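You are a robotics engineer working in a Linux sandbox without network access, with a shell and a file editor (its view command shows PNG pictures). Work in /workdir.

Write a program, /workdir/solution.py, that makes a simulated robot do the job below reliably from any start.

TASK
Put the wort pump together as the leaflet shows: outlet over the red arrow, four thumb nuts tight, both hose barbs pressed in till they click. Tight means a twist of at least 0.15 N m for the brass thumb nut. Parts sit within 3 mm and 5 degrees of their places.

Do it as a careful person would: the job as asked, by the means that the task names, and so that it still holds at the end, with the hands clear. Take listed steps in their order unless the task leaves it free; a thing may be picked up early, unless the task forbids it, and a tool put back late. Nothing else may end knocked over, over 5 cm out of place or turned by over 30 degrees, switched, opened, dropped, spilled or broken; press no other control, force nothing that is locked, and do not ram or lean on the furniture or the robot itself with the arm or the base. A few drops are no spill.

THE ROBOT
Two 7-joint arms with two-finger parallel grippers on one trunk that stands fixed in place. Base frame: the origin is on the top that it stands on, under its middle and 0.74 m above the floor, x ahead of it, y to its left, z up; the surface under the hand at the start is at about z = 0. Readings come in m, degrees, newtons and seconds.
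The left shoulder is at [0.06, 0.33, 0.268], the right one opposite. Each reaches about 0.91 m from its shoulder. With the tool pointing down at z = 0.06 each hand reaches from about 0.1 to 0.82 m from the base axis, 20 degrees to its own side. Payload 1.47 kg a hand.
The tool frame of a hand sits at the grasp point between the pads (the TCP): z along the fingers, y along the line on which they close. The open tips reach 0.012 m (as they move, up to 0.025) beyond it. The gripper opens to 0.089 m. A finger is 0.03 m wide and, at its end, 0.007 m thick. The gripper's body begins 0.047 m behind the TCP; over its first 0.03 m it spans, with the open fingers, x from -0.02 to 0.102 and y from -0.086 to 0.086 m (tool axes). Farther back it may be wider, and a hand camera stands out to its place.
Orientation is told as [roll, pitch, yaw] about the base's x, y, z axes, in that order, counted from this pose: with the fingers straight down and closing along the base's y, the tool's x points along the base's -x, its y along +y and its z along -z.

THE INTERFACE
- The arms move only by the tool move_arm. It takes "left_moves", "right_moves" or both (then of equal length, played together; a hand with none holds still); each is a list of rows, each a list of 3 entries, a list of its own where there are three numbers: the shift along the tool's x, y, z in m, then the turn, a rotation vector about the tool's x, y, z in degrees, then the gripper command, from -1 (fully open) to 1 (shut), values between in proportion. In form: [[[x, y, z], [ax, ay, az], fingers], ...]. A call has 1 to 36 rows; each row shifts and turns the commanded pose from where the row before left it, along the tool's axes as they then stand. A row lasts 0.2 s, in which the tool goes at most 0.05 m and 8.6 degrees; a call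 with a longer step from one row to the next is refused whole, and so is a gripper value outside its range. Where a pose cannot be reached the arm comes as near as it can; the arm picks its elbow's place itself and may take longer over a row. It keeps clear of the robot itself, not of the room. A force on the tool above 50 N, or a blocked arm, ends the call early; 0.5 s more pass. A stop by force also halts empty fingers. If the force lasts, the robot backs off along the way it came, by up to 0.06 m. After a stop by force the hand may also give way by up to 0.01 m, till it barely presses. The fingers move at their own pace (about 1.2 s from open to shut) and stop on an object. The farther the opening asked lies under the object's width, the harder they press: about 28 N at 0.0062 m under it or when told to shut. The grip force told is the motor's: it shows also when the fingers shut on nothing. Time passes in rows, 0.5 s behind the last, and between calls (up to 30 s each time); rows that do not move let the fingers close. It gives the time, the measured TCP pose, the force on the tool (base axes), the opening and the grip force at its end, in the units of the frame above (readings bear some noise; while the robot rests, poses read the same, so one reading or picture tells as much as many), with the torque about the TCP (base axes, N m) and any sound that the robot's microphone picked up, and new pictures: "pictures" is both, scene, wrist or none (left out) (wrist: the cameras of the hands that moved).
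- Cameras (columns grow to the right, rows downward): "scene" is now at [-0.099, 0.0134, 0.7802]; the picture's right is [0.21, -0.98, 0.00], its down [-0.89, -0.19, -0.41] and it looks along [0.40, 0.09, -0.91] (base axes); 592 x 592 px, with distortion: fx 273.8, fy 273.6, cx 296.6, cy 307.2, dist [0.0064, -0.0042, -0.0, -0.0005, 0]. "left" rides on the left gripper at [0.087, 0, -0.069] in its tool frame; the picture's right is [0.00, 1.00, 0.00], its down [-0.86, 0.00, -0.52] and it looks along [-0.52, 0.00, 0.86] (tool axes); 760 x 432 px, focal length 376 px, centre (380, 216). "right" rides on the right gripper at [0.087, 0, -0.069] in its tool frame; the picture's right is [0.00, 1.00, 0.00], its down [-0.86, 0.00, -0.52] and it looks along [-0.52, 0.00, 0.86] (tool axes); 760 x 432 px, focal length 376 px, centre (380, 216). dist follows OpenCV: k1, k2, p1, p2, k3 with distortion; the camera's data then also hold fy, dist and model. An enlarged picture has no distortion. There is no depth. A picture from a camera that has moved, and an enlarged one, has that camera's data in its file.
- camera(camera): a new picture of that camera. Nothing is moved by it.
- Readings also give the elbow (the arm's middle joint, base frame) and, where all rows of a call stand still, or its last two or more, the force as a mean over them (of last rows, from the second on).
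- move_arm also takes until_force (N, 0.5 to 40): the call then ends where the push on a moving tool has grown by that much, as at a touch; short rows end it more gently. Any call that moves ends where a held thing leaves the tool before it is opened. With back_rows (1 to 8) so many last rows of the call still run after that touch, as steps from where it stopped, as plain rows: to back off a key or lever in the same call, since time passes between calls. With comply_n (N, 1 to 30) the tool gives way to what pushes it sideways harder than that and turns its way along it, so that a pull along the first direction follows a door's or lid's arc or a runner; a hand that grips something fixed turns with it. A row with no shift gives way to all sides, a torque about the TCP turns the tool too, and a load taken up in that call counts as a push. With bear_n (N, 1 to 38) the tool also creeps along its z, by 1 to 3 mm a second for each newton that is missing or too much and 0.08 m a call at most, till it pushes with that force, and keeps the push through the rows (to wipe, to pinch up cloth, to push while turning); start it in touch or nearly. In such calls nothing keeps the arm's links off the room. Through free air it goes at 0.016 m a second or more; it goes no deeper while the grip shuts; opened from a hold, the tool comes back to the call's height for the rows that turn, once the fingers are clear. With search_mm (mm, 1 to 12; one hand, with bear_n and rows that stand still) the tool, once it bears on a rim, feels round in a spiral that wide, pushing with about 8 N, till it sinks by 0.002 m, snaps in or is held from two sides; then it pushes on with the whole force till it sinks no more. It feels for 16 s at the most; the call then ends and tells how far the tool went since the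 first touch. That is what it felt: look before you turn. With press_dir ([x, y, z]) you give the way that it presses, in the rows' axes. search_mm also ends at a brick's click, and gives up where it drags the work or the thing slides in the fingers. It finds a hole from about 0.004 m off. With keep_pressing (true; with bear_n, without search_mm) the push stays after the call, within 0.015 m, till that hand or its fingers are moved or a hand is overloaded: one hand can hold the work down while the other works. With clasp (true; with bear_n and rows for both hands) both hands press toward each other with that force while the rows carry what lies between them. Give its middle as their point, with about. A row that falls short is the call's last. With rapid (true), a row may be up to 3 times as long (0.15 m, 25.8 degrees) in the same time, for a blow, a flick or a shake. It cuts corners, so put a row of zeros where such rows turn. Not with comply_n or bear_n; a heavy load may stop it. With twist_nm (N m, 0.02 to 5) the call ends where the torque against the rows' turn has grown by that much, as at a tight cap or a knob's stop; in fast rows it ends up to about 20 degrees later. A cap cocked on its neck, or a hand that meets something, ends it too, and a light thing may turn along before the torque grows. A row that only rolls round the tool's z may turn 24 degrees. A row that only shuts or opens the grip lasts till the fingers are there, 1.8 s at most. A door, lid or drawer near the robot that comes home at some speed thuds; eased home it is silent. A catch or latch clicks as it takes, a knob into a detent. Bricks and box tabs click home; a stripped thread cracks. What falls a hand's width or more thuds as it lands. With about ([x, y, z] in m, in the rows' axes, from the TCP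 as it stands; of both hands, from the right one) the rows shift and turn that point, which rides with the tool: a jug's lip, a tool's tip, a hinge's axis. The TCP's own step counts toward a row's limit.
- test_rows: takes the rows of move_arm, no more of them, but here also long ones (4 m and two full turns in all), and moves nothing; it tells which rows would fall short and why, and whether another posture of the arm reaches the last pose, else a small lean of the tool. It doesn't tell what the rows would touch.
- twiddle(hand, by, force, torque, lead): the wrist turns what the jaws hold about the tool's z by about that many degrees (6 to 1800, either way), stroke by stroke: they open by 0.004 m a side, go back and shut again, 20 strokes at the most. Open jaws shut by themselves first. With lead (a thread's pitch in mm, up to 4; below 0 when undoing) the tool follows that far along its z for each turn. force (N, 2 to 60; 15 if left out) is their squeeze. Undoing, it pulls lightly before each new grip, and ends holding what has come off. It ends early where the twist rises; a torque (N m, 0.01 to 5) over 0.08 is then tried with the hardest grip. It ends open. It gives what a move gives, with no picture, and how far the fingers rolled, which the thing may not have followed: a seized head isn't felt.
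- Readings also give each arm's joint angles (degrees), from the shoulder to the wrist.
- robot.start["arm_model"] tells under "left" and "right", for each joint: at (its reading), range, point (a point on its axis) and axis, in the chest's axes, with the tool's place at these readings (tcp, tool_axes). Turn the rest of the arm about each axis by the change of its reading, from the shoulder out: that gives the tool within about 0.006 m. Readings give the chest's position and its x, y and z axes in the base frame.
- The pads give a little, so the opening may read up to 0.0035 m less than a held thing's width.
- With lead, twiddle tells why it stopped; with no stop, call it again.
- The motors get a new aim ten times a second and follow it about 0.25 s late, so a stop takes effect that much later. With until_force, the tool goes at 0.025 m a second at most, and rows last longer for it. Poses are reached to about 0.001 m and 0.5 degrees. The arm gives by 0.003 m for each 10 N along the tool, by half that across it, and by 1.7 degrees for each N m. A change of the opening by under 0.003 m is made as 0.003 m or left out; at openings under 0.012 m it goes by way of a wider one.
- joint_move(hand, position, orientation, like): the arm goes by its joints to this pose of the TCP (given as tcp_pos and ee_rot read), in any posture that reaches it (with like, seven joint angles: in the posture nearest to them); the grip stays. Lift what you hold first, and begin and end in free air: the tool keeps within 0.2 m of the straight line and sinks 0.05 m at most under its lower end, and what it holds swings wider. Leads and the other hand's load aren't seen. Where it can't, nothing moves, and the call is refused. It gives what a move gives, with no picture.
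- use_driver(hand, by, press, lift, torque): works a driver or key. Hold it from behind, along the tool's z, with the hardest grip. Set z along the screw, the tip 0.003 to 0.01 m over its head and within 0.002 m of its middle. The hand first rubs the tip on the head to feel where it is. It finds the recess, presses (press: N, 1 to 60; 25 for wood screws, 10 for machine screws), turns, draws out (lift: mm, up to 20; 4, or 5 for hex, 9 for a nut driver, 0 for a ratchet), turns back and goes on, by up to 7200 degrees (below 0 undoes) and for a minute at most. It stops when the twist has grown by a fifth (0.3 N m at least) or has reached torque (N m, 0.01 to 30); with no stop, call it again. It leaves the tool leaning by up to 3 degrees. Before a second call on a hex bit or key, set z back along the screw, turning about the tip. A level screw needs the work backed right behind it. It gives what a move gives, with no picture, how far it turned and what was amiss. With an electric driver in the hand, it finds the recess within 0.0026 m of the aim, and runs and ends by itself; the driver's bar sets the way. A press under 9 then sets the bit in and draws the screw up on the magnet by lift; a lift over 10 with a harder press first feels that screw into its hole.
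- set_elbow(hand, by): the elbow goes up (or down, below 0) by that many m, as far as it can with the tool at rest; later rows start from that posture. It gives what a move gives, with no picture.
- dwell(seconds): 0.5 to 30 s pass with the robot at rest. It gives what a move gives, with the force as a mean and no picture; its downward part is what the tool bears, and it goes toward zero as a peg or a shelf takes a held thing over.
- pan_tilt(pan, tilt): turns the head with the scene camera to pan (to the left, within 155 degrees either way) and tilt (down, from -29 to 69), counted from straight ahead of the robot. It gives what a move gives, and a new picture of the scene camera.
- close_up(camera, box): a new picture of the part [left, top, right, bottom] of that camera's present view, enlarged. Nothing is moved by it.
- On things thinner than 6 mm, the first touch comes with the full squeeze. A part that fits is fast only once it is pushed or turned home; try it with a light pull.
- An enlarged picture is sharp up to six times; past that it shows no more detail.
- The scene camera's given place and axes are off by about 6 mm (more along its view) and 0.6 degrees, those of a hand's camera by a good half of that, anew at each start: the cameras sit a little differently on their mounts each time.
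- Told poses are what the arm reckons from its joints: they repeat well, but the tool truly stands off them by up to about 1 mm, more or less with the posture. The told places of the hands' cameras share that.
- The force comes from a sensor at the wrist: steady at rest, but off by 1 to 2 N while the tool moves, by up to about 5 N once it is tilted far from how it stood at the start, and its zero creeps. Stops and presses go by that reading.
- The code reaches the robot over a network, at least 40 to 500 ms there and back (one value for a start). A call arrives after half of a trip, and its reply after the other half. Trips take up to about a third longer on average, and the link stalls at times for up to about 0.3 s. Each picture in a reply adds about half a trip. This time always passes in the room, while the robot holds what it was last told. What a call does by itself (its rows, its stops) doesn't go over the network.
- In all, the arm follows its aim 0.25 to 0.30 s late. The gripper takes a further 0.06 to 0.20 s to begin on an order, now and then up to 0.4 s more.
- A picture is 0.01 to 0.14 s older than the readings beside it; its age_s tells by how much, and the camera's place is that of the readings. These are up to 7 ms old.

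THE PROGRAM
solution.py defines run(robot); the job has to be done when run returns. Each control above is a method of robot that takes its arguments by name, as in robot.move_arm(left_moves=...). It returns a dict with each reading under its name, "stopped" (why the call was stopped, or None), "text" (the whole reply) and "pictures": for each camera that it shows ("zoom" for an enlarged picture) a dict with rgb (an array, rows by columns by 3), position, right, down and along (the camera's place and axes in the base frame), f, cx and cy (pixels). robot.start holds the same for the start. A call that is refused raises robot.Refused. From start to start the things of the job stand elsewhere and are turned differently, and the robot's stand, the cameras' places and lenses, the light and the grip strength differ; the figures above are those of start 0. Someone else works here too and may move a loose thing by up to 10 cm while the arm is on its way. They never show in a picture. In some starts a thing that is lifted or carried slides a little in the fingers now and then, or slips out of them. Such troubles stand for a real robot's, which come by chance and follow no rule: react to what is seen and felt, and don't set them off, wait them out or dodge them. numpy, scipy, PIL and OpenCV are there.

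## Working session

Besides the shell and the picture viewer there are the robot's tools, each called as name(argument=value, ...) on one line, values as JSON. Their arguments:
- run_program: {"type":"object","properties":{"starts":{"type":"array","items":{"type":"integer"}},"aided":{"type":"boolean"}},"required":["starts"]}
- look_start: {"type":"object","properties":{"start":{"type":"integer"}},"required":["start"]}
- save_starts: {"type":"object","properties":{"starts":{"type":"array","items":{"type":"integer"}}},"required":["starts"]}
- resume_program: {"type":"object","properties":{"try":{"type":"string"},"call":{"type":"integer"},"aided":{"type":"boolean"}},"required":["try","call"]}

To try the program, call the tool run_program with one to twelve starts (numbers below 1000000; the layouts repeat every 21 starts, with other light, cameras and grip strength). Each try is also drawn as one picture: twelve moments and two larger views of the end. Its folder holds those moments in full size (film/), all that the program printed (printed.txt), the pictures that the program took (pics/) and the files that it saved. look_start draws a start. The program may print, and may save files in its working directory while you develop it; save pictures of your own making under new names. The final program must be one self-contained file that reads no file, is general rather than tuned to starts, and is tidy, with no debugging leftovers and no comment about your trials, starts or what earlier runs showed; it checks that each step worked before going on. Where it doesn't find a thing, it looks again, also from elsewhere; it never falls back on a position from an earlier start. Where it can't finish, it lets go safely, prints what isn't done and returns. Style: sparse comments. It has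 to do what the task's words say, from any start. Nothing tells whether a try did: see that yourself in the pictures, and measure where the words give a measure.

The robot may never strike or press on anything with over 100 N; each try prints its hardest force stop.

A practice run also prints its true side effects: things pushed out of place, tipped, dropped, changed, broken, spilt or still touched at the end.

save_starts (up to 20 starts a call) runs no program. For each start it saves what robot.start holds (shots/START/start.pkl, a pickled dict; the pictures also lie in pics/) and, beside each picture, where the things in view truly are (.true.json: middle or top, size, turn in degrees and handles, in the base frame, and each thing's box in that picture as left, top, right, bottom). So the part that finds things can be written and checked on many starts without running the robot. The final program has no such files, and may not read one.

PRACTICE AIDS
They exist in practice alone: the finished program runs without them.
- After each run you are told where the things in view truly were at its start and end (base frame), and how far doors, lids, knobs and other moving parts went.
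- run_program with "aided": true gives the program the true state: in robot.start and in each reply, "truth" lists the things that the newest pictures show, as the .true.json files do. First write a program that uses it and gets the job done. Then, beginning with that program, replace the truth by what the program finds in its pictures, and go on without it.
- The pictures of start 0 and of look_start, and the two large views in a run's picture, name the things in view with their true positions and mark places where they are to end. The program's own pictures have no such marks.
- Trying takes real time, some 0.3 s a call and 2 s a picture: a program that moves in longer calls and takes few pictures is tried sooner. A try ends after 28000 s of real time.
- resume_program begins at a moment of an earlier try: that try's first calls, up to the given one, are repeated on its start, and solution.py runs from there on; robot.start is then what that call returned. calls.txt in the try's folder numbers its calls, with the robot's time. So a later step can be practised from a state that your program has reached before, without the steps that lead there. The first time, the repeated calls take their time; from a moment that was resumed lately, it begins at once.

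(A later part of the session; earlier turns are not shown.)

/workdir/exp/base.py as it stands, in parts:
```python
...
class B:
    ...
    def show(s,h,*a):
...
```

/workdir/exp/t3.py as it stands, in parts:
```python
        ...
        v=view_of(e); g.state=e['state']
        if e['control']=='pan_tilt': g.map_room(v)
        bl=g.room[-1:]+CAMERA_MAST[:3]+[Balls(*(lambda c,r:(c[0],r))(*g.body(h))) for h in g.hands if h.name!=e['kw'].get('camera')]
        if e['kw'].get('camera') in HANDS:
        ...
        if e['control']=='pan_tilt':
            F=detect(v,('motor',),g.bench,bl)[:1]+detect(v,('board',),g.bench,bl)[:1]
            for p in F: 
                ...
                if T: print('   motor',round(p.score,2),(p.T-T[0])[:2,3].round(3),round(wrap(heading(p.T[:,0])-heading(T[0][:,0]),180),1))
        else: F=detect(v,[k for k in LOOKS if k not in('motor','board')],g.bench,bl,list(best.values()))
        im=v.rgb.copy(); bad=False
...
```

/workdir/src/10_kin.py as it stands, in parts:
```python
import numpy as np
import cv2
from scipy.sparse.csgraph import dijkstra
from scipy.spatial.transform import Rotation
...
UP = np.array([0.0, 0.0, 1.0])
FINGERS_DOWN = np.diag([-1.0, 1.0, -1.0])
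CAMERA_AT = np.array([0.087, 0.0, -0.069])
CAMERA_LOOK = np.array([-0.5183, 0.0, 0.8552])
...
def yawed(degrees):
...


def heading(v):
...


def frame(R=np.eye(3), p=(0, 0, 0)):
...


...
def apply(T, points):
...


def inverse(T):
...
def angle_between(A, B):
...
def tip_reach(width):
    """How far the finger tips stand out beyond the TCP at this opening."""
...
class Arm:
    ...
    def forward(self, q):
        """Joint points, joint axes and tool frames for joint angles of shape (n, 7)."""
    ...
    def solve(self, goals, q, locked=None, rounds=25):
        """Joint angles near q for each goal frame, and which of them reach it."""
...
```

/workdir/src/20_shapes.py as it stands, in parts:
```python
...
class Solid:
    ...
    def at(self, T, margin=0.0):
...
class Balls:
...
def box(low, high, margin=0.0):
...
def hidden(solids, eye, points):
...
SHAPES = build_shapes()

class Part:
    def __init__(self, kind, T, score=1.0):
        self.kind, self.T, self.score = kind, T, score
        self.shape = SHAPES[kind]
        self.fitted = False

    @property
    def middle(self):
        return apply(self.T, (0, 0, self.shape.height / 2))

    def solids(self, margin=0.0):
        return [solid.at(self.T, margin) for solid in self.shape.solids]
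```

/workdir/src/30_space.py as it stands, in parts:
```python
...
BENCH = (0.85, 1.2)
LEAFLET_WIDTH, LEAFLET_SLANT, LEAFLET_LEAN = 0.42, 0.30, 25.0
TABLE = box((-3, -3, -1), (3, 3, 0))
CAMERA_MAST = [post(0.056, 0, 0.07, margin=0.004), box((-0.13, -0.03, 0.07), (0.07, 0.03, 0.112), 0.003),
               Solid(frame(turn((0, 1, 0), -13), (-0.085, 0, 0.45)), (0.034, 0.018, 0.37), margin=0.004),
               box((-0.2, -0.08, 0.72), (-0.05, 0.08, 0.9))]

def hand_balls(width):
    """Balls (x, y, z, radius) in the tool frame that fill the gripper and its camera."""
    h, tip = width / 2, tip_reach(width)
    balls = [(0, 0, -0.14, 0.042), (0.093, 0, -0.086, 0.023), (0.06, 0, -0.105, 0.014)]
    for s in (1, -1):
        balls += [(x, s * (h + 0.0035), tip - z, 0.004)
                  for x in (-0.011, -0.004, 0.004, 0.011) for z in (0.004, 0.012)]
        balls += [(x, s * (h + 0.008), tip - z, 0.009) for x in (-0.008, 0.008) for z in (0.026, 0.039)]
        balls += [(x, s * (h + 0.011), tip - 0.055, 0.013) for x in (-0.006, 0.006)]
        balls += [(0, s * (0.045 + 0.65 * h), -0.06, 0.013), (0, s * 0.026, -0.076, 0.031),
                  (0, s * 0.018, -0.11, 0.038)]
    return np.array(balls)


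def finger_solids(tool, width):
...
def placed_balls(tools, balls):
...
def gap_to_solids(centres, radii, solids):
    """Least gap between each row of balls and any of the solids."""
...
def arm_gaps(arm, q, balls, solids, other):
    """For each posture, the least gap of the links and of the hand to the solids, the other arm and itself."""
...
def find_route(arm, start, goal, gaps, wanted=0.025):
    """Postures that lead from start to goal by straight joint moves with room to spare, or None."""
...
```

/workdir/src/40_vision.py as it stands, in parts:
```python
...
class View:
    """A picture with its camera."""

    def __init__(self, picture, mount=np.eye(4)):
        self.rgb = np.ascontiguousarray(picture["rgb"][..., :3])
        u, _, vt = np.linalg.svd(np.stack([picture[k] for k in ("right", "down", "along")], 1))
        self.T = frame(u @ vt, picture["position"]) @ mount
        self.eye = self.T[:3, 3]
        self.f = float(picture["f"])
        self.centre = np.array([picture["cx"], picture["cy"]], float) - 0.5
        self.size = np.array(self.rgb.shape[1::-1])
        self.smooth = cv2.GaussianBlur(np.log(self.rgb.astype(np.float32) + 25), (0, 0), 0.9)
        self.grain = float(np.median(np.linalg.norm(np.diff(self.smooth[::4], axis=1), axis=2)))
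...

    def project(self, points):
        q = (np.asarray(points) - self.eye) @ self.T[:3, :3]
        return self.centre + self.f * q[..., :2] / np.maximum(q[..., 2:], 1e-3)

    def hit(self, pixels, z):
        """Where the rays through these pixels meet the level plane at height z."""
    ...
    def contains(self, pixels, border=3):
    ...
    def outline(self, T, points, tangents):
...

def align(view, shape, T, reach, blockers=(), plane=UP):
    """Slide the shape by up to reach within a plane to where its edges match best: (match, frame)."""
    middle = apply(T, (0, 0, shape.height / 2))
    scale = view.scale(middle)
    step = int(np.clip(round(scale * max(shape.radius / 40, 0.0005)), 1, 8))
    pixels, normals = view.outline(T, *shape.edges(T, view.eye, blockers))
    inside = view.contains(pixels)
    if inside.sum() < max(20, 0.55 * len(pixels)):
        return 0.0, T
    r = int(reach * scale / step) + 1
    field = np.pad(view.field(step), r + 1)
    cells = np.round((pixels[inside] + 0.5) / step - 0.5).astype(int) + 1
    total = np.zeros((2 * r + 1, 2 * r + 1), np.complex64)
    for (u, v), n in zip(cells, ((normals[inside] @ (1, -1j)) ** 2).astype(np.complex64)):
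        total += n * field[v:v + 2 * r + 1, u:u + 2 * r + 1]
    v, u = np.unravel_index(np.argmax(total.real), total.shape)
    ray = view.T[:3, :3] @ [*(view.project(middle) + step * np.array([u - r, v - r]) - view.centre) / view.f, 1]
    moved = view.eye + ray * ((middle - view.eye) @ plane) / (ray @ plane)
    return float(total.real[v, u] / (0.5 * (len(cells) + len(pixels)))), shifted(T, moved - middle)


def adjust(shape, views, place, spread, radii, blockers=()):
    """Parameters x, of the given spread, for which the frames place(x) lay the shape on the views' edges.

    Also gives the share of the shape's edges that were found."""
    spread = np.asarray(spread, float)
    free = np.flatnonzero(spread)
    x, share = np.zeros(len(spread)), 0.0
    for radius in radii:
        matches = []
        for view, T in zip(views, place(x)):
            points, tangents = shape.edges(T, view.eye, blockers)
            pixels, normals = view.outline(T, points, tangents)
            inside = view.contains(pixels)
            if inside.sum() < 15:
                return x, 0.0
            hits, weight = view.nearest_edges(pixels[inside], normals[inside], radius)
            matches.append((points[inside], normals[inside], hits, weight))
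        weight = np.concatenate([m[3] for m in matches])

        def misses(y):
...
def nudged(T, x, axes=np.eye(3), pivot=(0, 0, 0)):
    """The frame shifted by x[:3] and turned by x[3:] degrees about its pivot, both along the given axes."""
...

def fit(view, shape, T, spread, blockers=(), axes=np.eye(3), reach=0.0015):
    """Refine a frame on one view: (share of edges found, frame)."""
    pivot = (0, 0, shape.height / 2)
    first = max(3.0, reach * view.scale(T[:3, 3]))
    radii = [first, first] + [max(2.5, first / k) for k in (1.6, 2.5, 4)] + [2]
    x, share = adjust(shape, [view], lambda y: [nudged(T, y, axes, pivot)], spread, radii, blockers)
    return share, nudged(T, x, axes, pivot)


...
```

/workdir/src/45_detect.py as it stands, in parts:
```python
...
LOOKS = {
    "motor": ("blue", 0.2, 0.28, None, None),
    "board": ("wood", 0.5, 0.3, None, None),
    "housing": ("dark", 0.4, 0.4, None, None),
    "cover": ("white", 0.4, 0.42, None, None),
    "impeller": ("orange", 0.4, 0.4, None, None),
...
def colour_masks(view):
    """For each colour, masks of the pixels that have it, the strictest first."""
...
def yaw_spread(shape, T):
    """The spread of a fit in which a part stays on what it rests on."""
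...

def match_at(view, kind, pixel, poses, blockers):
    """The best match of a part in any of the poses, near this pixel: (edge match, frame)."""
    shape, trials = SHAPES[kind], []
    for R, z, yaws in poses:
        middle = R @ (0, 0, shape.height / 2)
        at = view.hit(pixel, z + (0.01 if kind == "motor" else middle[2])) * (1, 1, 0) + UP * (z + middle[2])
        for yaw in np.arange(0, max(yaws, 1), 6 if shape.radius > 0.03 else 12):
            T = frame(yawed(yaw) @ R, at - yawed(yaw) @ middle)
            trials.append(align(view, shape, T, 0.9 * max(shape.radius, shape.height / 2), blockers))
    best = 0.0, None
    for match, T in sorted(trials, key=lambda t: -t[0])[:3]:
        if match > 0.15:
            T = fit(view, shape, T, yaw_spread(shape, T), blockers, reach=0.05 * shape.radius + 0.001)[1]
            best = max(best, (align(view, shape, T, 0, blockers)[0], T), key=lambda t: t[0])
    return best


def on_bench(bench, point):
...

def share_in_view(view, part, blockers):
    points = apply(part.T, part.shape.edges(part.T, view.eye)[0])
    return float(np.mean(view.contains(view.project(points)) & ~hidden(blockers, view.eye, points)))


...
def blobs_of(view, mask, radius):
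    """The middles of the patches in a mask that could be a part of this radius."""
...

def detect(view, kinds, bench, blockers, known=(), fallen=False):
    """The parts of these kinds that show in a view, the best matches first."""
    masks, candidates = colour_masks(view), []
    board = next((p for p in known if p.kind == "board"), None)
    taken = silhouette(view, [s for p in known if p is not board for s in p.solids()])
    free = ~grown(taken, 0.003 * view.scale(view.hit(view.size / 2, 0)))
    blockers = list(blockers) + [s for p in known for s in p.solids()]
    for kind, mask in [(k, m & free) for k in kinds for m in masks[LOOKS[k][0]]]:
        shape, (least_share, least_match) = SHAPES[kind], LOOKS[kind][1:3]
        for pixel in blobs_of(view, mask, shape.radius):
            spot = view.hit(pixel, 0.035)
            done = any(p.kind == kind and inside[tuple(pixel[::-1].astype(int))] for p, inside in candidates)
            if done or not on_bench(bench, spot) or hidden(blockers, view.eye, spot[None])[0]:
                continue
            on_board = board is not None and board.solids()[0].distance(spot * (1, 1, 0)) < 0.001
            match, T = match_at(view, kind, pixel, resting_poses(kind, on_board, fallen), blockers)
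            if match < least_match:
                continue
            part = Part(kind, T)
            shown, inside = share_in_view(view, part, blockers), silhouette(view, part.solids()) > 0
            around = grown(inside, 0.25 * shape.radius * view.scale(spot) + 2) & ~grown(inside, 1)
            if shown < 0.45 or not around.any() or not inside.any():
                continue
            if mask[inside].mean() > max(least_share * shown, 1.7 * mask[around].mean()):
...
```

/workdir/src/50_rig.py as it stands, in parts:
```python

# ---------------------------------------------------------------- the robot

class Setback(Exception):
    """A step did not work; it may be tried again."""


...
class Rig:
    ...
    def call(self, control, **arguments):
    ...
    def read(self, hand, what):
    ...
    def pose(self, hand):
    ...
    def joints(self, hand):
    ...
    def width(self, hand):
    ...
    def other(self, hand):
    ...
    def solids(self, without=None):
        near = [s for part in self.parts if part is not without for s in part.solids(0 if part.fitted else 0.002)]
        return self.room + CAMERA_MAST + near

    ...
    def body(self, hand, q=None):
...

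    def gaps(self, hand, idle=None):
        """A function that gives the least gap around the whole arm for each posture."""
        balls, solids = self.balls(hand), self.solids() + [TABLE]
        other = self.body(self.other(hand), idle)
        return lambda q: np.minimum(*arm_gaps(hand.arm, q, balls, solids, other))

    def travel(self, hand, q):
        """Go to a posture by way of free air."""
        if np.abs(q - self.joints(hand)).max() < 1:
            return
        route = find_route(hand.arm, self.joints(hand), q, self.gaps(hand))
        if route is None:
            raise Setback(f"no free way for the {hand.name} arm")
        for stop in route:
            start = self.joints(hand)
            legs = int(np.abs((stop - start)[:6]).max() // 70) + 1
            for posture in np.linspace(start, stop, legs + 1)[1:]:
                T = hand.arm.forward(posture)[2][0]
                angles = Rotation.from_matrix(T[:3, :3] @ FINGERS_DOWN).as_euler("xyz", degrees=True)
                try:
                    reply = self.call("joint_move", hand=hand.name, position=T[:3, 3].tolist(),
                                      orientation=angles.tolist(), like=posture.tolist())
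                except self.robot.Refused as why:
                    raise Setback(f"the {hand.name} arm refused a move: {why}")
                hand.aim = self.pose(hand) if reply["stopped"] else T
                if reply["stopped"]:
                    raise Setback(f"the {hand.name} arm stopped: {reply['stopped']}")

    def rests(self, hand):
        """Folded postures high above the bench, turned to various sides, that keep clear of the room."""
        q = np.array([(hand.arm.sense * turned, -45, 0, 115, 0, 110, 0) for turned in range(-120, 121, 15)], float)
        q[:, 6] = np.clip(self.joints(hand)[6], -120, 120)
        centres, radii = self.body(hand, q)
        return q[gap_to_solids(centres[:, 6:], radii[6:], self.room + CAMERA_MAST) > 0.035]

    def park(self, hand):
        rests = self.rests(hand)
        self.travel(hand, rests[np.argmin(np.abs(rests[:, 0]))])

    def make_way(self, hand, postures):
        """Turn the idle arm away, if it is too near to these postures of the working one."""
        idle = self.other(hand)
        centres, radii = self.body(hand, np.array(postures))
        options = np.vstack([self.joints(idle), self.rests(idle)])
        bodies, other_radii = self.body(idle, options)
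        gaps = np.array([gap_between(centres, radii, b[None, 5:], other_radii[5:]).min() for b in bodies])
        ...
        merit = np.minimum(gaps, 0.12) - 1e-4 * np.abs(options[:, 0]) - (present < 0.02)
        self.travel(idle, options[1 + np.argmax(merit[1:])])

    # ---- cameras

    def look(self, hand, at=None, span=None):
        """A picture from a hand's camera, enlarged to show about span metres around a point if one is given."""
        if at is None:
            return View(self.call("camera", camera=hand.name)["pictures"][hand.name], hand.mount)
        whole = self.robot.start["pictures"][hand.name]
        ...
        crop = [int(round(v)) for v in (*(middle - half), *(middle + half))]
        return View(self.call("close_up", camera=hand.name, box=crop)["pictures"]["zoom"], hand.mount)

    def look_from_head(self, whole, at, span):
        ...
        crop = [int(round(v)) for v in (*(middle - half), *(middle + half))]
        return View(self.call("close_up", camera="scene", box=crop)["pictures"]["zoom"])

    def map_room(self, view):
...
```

```bash
cd /workdir
python - <<'E'
s=open('src/45_detect.py').read()
s=s.replace('"motor": ("blue", 0.2, 0.28','"motor": ("blue", 0.1, 0.28')
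open('src/45_detect.py','w').write(s)

s=open('src/20_shapes.py').read()
a=s.index('class Part:')
s=s[:a]+'''class Part:
    def __init__(self, kind, T):
        self.kind, self.T, self.shape = kind, T, SHAPES[kind]
        self.score = 0.0
        self.seat = None

    @property
    def middle(self):
        return apply(self.T, (0, 0, self.shape.height / 2))

    @property
    def upright(self):
        return self.T[2, 2] > 0.9

    def solids(self, margin=0.0):
        return [solid.at(self.T, margin) for solid in self.shape.solids]


class Stack:
    """The motor with the parts on it, as one shape."""

    height, radius = SHAPES["motor"].height, SHAPES["motor"].radius

    def __init__(self, fitted):
        self.members = [(SHAPES["motor"], np.eye(4))] + [(part.shape, part.seat) for part in fitted]

    def edges(self, T, eye, blockers=()):
        solids = [[s.at(T @ seat) for s in shape.solids] for shape, seat in self.members]
        points, tangents = [], []
        for i, (shape, seat) in enumerate(self.members):
            others = [s for group in solids[:i] + solids[i + 1:] for s in group]
            p, t = shape.edges(T @ seat, eye, others + list(blockers))
            points.append(apply(seat, p))
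            tangents.append(t @ seat[:3, :3].T)
        return np.vstack(points), np.vstack(tangents)
'''
open('src/20_shapes.py','w').write(s)

s=open('src/30_space.py').read()
s=s.replace('''def hand_balls(width):
    """Balls (x, y, z, radius) in the tool frame that fill the gripper and its camera."""
    h, tip = width / 2, tip_reach(width)
    balls = [(0, 0, -0.14, 0.042), (0.093, 0, -0.086, 0.023), (0.06, 0, -0.105, 0.014)]''','''def hand_balls(width, shut_to=None):
    """Balls (x, y, z, radius) in the tool frame that fill the gripper and its camera."""
    h, tip = width / 2, tip_reach(shut_to or width)
    balls = [(0, 0, -0.14, 0.046), (0.093, 0, -0.086, 0.028), (0.06, 0, -0.105, 0.018)]''')
s=s.replace("(0, s * (0.045 + 0.65 * h), -0.06, 0.013), (0, s * 0.026, -0.076, 0.031),\n                  (0, s * 0.018, -0.11, 0.038)]","(0, s * (0.045 + 0.65 * h), -0.06, 0.016), (0, s * 0.026, -0.076, 0.034),\n                  (0, s * 0.018, -0.11, 0.041)]")
s=s.replace("TABLE = box((-3, -3, -1), (3, 3, 0))\n","TABLE = box((-3, -3, -1), (3, 3, 0))\nCLUTTER = box((-3, -3, -1), (3, 3, 0.025))\n")
open('src/30_space.py','w').write(s)

s=open('src/50_rig.py').read()
s=s.replace("part.solids(0 if part.fitted else 0.002)","part.solids(0.002 * (part.seat is None))")
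s=s.replace("self.solids() + [TABLE]","self.solids() + [CLUTTER]")
a=s.index("    def travel(self"); b=s.index("    def rests(self")
s=s[:a]+'''    def swing(self, hand, q, splits=2):
        start = self.joints(hand)
        T = hand.arm.forward(q)[2][0]
        angles = Rotation.from_matrix(T[:3, :3] @ FINGERS_DOWN).as_euler("xyz", degrees=True)
        try:
            reply = self.call("joint_move", hand=hand.name, position=T[:3, 3].tolist(),
                              orientation=angles.tolist(), like=q.tolist())
        except self.robot.Refused as why:
            if not splits:
                raise Setback(f"the {hand.name} arm refused a move: {why}")
            self.swing(hand, (start + q) / 2, splits - 1)
            return self.swing(hand, q, splits - 1)
        hand.aim = self.pose(hand) if reply["stopped"] else T
        if reply["stopped"]:
            raise Setback(f"the {hand.name} arm stopped: {reply['stopped']}")

    def travel(self, hand, q, then=()):
        """Go to a posture by way of free air, with the other arm out of the way of it and of those after it."""
        self.make_way(hand, [*np.linspace(self.joints(hand), q, 6)[1:], *then])
        self.follow(hand, q)

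    def follow(self, hand, q):
        if np.abs(q - self.joints(hand)).max() < 1:
            return
        route = find_route(hand.arm, self.joints(hand), q, self.gaps(hand))
        if route is None:
            raise Setback(f"no free way for the {hand.name} arm")
        for stop in route:
            start = self.joints(hand)
            for posture in np.linspace(start, stop, int(np.abs((stop - start)[:6]).max() // 70) + 2)[1:]:
                self.swing(hand, posture)

'''+s[b:]
s=s.replace("self.travel(hand, rests[np.argmin(np.abs(rests[:, 0]))])","self.follow(hand, rests[np.argmin(np.abs(rests[:, 0]))])")
s=s.replace("self.travel(idle, options[","self.follow(idle, options[")
s=s.replace('''    def gaps(self, hand, idle=None):''','''    def gaps(self, hand):''').replace("self.body(self.other(hand), idle)","self.body(self.other(hand))")
s=s.replace('''    # ---- cameras
''','''    def reach(self, hand, tools, balls, rise=0.0):
        """For each tool frame, the merit of the best way down to it from above, and that way's two postures."""
        tools, arm = np.asarray(tools), hand.arm
        merits, ways = np.full(len(tools), -np.inf), np.zeros((len(tools), 2, 7))
        solids, lift = self.solids() + [TABLE], frame(p=UP * rise)
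        near = np.linalg.norm(tools[:, :2, 3] - arm.base[:2], axis=1) < 1.0
        free = np.flatnonzero(near & (gap_to_solids(placed_balls(tools, balls), balls[:, 3], solids) > 0))
        if not len(free):
            return merits, ways
        index, upper = arm.postures(lift @ tools[free], SWIVELS)
        index = free[index]
        if not len(index):
            return merits, ways
        lower, reached = arm.solve(tools[index], upper)
        centres, radii = self.body(self.other(hand))
        column = centres[:, :5], radii[:5] + (0, 0, 0, 0.02, 0.04)
        links, fingers = np.min([arm_gaps(arm, q, balls, solids, column) for q in (upper, lower)], 0)
        slack = np.minimum(np.minimum(upper, lower) - arm.low, arm.high - np.maximum(upper, lower)).min(1)
        merit = (10 * np.minimum(links, 0.04) + 30 * np.minimum(fingers, 0.008) + 0.012 * np.minimum(slack, 20)
                 - 0.002 * np.abs(upper[:, 2]) - 0.0006 * np.abs(upper - self.joints(hand)).max(1))
        for k in np.flatnonzero(reached & (links > 0.006) & (fingers > 0) & (slack > 4) & (lower[:, 3] > 22)):
            if merit[k] > merits[index[k]]:
                merits[index[k]], ways[index[k]] = merit[k], (upper[k], lower[k])
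        return merits, ways

    # ---- cameras

    def blockers(self, hand=None):
        """What may stand between the bench and a hand's camera, or the head's."""
        things = self.room + CAMERA_MAST[:3]
        for each in self.hands:
            centres, radii = self.body(each)
            count = 6 if each is hand else len(radii)
            things.append(Balls(centres[0, :count], radii[:count]))
        if hand:
            things += finger_solids(self.pose(hand), self.width(hand))
        return things

    def viewpoints(self, hand, target, distance, leans):
        """Ways to aim a hand's camera at a point, with nothing in between: merits, postures, tool frames."""
        tools = np.array([frame(R, target - R @ (CAMERA_AT + distance * CAMERA_LOOK))
                          for lean in leans for R in (tool_axes(yaw, lean) for yaw in range(0, 360, 15))])
        merits, ways = self.reach(hand, tools, self.balls(hand) + (0, 0, 0, 0.012))
        blockers = self.room + CAMERA_MAST[:3]
        good = [k for k in np.flatnonzero(np.isfinite(merits))
                if not hidden(blockers, apply(tools[k], CAMERA_AT), target[None])[0]]
        return merits[good], ways[good, 0], tools[good]
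''')
s=s.replace('''class Setback(''','''SWIVELS = (0, -35, 35)


class Setback(''')
s=s.replace("# ---------------------------------------------------------------- the robot\n\n","# ---------------------------------------------------------------- the robot\n\n")
open('src/50_rig.py','w').write(s)
E
cat > src/60_world.py <<'E'


# ---------------------------------------------------------------- what lies where

COUNTS = {"housing": 1, "shaft": 1, "washer": 2, "impeller": 1, "seal": 1, "sleeve": 4, "cover": 1, "nut": 4,
          "red barb": 1, "blue barb": 1}
LABEL = np.array([(x, y, 0.008) for x in np.linspace(0.048, 0.07, 8) for y in np.linspace(-0.02, 0.02, 12)])


def level(T, z=0.0):
    return frame(yawed(heading(T[:3, 0])), (T[0, 3], T[1, 3], z))


class World(Rig):
    """Keeps track of the parts."""

    def __init__(self, robot):
        super().__init__(robot)
        self.motor = self.board = None
        self.arrow_seen = False
        self.mishaps = False

    @property
    def fitted(self):
        return [part for part in self.parts if part.seat is not None and part is not self.motor]

    def loose(self, kind):
        return sorted((p for p in self.parts if p.kind == kind and p.seat is None), key=lambda p: -p.score)

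    def move_motor(self, T):
        for part in [self.motor] + self.fitted:
            part.T = T @ part.seat

    def note(self, view, hand=None):
        """Take in the loose parts that a view shows, and forget those that it shows to be gone."""
        known = [p for p in [self.motor, self.board] + self.fitted if p]
        blockers = self.blockers(hand)
        kinds = [k for k, n in COUNTS.items() if sum(p.kind == k for p in self.fitted) < n]
        seen = detect(view, kinds, self.bench, blockers, known, self.mishaps)
        blockers += [s for p in known for s in p.solids(0.003)]
        for part in seen:
            part.score *= 1.3 if hand else 1
        for old in [p for p in self.parts if p not in known]:
            twin = min(seen, key=lambda p: np.linalg.norm(p.middle - old.middle), default=None)
            if twin and np.linalg.norm(twin.middle - old.middle) < (0.018 if twin.kind == old.kind else 0.012):
                if twin.score > (0.6 if hand else 1) * old.score:
                    old.kind, old.shape, old.T, old.score = twin.kind, twin.shape, twin.T, twin.score
                seen.remove(twin)
            elif (hand and view.contains(view.project(old.middle), 40) and share_in_view(view, old, blockers) > 0.9
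                  and align(view, old.shape, old.T, 0.012, blockers)[0] < LOOKS[old.kind][2]):
                self.parts.remove(old)
        self.parts += seen
        self.unseen &= ~view.contains(view.project(self.spots), 25) | hidden(blockers, view.eye, self.spots)

    def find_large(self, whole, kind):
        blockers = self.blockers()
        pixels = [p for mask in colour_masks(whole)[LOOKS[kind][0]] for p in blobs_of(whole, mask, 0.05)]
        for spot in [s for s in whole.hit(np.reshape(pixels, (-1, 2)), 0.03) if on_bench(self.bench, s)][:3]:
            found = detect(self.look_from_head(whole, spot, 0.42), [kind], self.bench, blockers)
            if found:
                return found[0]
        return None

    def survey(self):
        """Fold the arms away and look over the bench with the head's camera."""
        self.map_room(View(self.robot.start["pictures"]["scene"]))
        self.room.append(box((-1, -1, 0), (1, 1, 0.15)))
        for hand in self.hands:
            self.park(hand)
        head = self.robot.start["pictures"]["scene"]["position"]
        pan = heading(apply(self.bench, (-0.45, 0, 0)) - head)
        for swivel in (0, 15, -15):
            whole = View(self.call("pan_tilt", pan=pan + swivel, tilt=60)["pictures"]["scene"])
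            self.map_room(whole)
            self.motor = self.motor or self.find_large(whole, "motor")
            self.board = self.board or self.find_large(whole, "board")
            if self.motor and self.board:
                break
        else:
            raise Setback("the motor or the parts board is not to be seen")
        self.motor.seat = np.eye(4)
        self.parts += [self.motor, self.board]
        grid = np.mgrid[-BENCH[0] + 0.02:-0.02:0.025, -BENCH[1] / 2 + 0.02:BENCH[1] / 2:0.025, 0.012:1]
        spots = apply(self.bench, grid.reshape(3, -1).T)
        room = gap_to_solids(spots[:, None], np.zeros(1), self.solids())
        self.spots = spots[(room > 0.005) & np.all([np.linalg.norm(spots - h.arm.base, axis=1) > 0.07
                                                    for h in self.hands], 0)]
        self.unseen = np.ones(len(self.spots), bool)
        for x in (-0.22, -0.62):
            for y in (0.36, 0, -0.36):
                self.note(self.look_from_head(whole, apply(self.bench, (x, y, 0)), 0.5))

    def calibrate(self, hand):
        """Find how the hand's camera sits on its mount, from views of the motor from several sides."""
        target = apply(self.motor.T, (0, 0, 0.075))
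        merits, postures, tools = self.viewpoints(hand, target, 0.25, (0, 30))
        if len(tools) < 4:
            raise Setback(f"the {hand.name} camera cannot look at the motor")
        chosen = [int(np.argmax(merits))]
        while len(chosen) < 4:
            apart = np.array([[angle_between(T, tools[k]) for k in chosen] for T in tools]).min(1)
            chosen.append(int(np.argmax(apart + 120 * merits)))
        views, guesses, stack = [], [], Stack(self.fitted)
        hand.mount = np.eye(4)
        for k in sorted(chosen, key=lambda k: postures[k, 6]):
            self.travel(hand, postures[k])
            views.append(self.look(hand, target, 0.21))
            guesses.append(self.match_pump(views[-1], self.blockers(hand), 0.03))
            views[-1].blockers = self.blockers(hand)
        base = level(np.mean(guesses, 0))

        def motor(x):
            return nudged(base, x[6:])

        def place(x):
            return [v.T @ inverse(nudged(np.eye(4), x[:6])) @ inverse(v.T) @ motor(x) for v in views]

        spread = np.array([0.004] * 3 + [0.4] * 3 + [0.01, 0.01, 0.0004, 0.05, 0.05, 2])
        corners = apply(np.eye(4), [(x, y, z) for x in (-0.05, 0.05) for y in (-0.05, 0.05) for z in (0.01, 0.11)])
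        start = least_squares(lambda x: np.r_[np.concatenate(
            [(apply(T, corners) - apply(G, corners)).ravel() / 0.001 for T, G in zip(place(x * spread), guesses)]), x],
            np.zeros(12)).x * spread
        x, share = adjust(stack, views, place, spread, (4, 3, 2.5, 2, 2), start=start)
        if share < 0.35:
            raise Setback(f"the {hand.name} camera's views of the motor do not agree")
        hand.mount, hand.calibrated = nudged(np.eye(4), x[:6]), True
        self.move_motor(motor(x))
        if not self.arrow_seen:
            self.find_arrow(views, place(x))

    def find_arrow(self, views, frames):
        """Turn the motor's frame so that its x points to the red label."""
        red = np.zeros(2)
        for view, T in zip(views, frames):
            mask = colour_masks(view)["red"][0]
            for side in (0, 1):
                pixels = view.project(apply(T, LABEL @ yawed(180 * side)))
                u, v = np.round(pixels[view.contains(pixels)]).astype(int).T
                red[side] += mask[v, u].sum()
        if red.max() > 15 + 4 * red.min():
            self.arrow_seen = True
            self.move_motor(self.motor.T @ frame(yawed(180 * np.argmax(red))))

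    def match_pump(self, view, blockers, reach):
        """The motor's frame as this view shows it."""
        stack = Stack(self.fitted)
        start = level(self.motor.T)
        match, T = align(view, stack, start, reach, blockers)
        share, T = fit(view, stack, T, (0.003, 0.003, 0.002, 0.25, 0.25, 1.5), blockers, reach=0.002)
        if share < 0.3 or match < 0.2:
            raise Setback("the pump is not where it was")
        return T

    def search(self, kind, hint=None):
        """Look with the hands' cameras where no camera has seen yet, and then everywhere."""
        for _ in range(2):
            while self.unseen.any() and not self.loose(kind):
                spots = self.spots[self.unseen]
                crowd = (np.linalg.norm(spots[:, None] - spots, axis=2) < 0.08).sum(1)
                away = np.linalg.norm(spots - (self.motor.T[:3, 3] if hint is None else hint), axis=1)
                target = spots[np.argmax((hint is None) * 0.01 * crowd - away)]
                self.inspect(target, spots)
                self.unseen &= np.linalg.norm(self.spots - target, axis=1) > 0.04
            if self.loose(kind):
                return
            self.unseen[:], self.mishaps = True, True
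        raise Setback(f"no {kind} is to be seen")

    def inspect(self, target, spots):
        """Look at a point from where most of the spots near it show."""
        near = spots[np.linalg.norm(spots - target, axis=1) < 0.13]
        blockers = self.room + CAMERA_MAST[:3] + [s for p in (self.motor, self.board) for s in p.solids(0.005)]
        for hand in self.hands:
            centres, radii = self.body(hand)
            blockers.append(Balls(centres[0, :5], radii[:5]))
        options = []
        for hand in self.hands:
            for merit, q, tool in zip(*self.viewpoints(hand, target, 0.3, (0, 15, 30, 50))):
                shown = ~hidden(blockers, apply(tool, CAMERA_AT), np.vstack([target, near]))
                if shown[0]:
                    options.append((shown.mean() + 0.3 * merit + 0.1 * hand.calibrated, hand, q))
        if options:
            _, hand, q = max(options, key=lambda option: option[0])
            self.travel(hand, q)
            self.note(self.look(hand), hand)
E
python - <<'E'
s=open('/workdir/src/40_vision.py').read()
s=s.replace("def adjust(shape, views, place, spread, radii, blockers=()):","def adjust(shape, views, place, spread, radii, start=0):")
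s=s.replace("x, share = np.zeros(len(spread)), 0.0","x, share = np.zeros(len(spread)) + start, 0.0")
s=s.replace("points, tangents = shape.edges(T, view.eye, blockers)\n            pixels","points, tangents = shape.edges(T, view.eye, view.blockers)\n            pixels")
s=s.replace("def align(view, shape, T, reach, blockers=(), plane=UP):","def align(view, shape, T, reach, plane=UP):").replace("view.outline(T, *shape.edges(T, view.eye, blockers))","view.outline(T, *shape.edges(T, view.eye, view.blockers))")
s=s.replace("def fit(view, shape, T, spread, blockers=(), axes","def fit(view, shape, T, spread, axes").replace("spread, radii, blockers)","spread, radii)")
s=s.replace('''    """A picture with its camera."""

    def __init__(self, picture, mount=np.eye(4)):
''','''    """A picture with its camera, and the things that are known to stand in its way."""

    def __init__(self, picture, mount=np.eye(4), blockers=()):
        self.blockers = list(blockers)
''')
s=s.replace('''    def project(self, points):''','''    def behind(self, solids):
        """The same view with more things in the way."""
        view = copy.copy(self)
        view.blockers = self.blockers + list(solids)
        return view

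    def project(self, points):''')
open('/workdir/src/40_vision.py','w').write(s)
s=open('/workdir/src/10_kin.py').read()
s=s.replace("import numpy as np\nimport cv2\n","import copy\n\nimport cv2\nimport numpy as np\nfrom scipy.optimize import least_squares\n")
open('/workdir/src/10_kin.py','w').write(s)
s=open('/workdir/src/45_detect.py').read()
s=s.replace("def match_at(view, kind, pixel, poses, blockers):","def match_at(view, kind, pixel, poses):").replace("shape.height / 2), blockers))","shape.height / 2)))").replace("yaw_spread(shape, T), blockers, reach","yaw_spread(shape, T), reach").replace("align(view, shape, T, 0, blockers)","align(view, shape, T, 0)")
s=s.replace("def share_in_view(view, part, blockers):","def share_in_view(view, part):").replace("~hidden(blockers, view.eye, points)","~hidden(view.blockers, view.eye, points)")
s=s.replace("def detect(view, kinds, bench, blockers, known=(), fallen=False):","def detect(view, kinds, bench, known=(), fallen=False):").replace("    blockers = list(blockers) + [s for p in known for s in p.solids()]\n","    view = view.behind(s for p in known for s in p.solids())\n").replace("hidden(blockers, view.eye, spot","hidden(view.blockers, view.eye, spot").replace("fallen), blockers)","fallen))").replace("share_in_view(view, part, blockers)","share_in_view(view, part)")
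open('/workdir/src/45_detect.py','w').write(s)
s=open('/workdir/src/50_rig.py').read()
s=s.replace('''return View(self.call("camera", camera=hand.name)["pictures"][hand.name], hand.mount)''','''picture = self.call("camera", camera=hand.name)["pictures"][hand.name]
            return View(picture, hand.mount, self.blockers(hand))''')
s=s.replace('''return View(self.call("close_up", camera=hand.name, box=crop)["pictures"]["zoom"], hand.mount)''','''return View(self.call("close_up", camera=hand.name, box=crop)["pictures"]["zoom"], hand.mount,
                    self.blockers(hand))''')
s=s.replace('''return View(self.call("close_up", camera="scene", box=crop)["pictures"]["zoom"])''','''return View(self.call("close_up", camera="scene", box=crop)["pictures"]["zoom"], blockers=self.blockers())''')
open('/workdir/src/50_rig.py','w').write(s)
s=open('/workdir/src/60_world.py').read()
s=s.replace("        blockers = self.blockers(hand)\n        kinds","        kinds").replace("self.bench, blockers, known, self.mishaps)\n        blockers += [s for p in known for s in p.solids(0.003)]","self.bench, known, self.mishaps)\n        view = view.behind(s for p in known for s in p.solids(0.003))")
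s=s.replace("share_in_view(view, old, blockers)","share_in_view(view, old)").replace("old.T, 0.012, blockers)","old.T, 0.012)").replace("| hidden(blockers, view.eye, self.spots)","| hidden(view.blockers, view.eye, self.spots)")
s=s.replace("        blockers = self.blockers()\n        pixels","        pixels").replace("[kind], self.bench, blockers)","[kind], self.bench)")
s=s.replace("self.match_pump(views[-1], self.blockers(hand), 0.03))\n            views[-1].blockers = self.blockers(hand)","self.match_pump(views[-1], 0.03))")
s=s.replace("def match_pump(self, view, blockers, reach):","def match_pump(self, view, reach):").replace("start, reach, blockers)","start, reach)").replace("1.5), blockers, reach","1.5), reach")
s=s.replace("corners = apply(np.eye(4), [(x, y, z) for x in (-0.05, 0.05) for y in (-0.05, 0.05) for z in (0.01, 0.11)])","corners = box((-0.05, -0.05, 0.01), (0.05, 0.05, 0.11)).corners()")
open('/workdir/src/60_world.py','w').write(s)
s=open('/workdir/exp/t3.py').read()
s=s.replace("        if e['control']=='pan_tilt':\n            F=","        v.blockers=bl\n        if e['control']=='pan_tilt':\n            F=").replace("g.bench,bl)","g.bench)").replace("g.bench,bl,list","g.bench,list")
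open('/workdir/exp/t3.py','w').write(s)
E
python exp/t3.py 007_start22 007_start24 | head -20
```

```text
   motor 0.55 [0.015 0.01 ] 0.6
007_start22 miss housing 012_left.png
007_start22 miss blue barb 015_left.png
007_start22 ['motor', 'board'] 16
   motor 0.54 [ 0.001 -0.001] 0.1
007_start24 odd nut 0.5 [0.123 0.074 0.008] [ 0.352 94.   ]
007_start24 miss impeller 017_right.png
007_start24 ['motor', 'board'] 13
motor 2 [0.54 0.54 0.54 0.54 0.55]
board 2 [0.76 0.77 0.8  0.83 0.89]
sleeve 32 [0.4  0.55 0.73 0.78 0.92]
housing 6 [0.44 0.45 0.53 0.68 0.71]
red barb 8 [0.14 0.22 0.39 0.44 0.68]
blue barb 5 [0.15 0.2  0.39 0.6  0.74]
nut 24 [0.5  0.85 0.89 0.91 0.96]
washer 14 [0.71 0.73 0.8  0.83 0.87]
seal 9 [0.4  0.4  0.42 0.63 0.87]
shaft 4 [0.36 0.38 0.45 0.6  0.72]
cover 5 [0.33 0.38 0.59 0.76 0.84]
impeller 7 [0.63 0.65 0.7  0.74 0.79]
```

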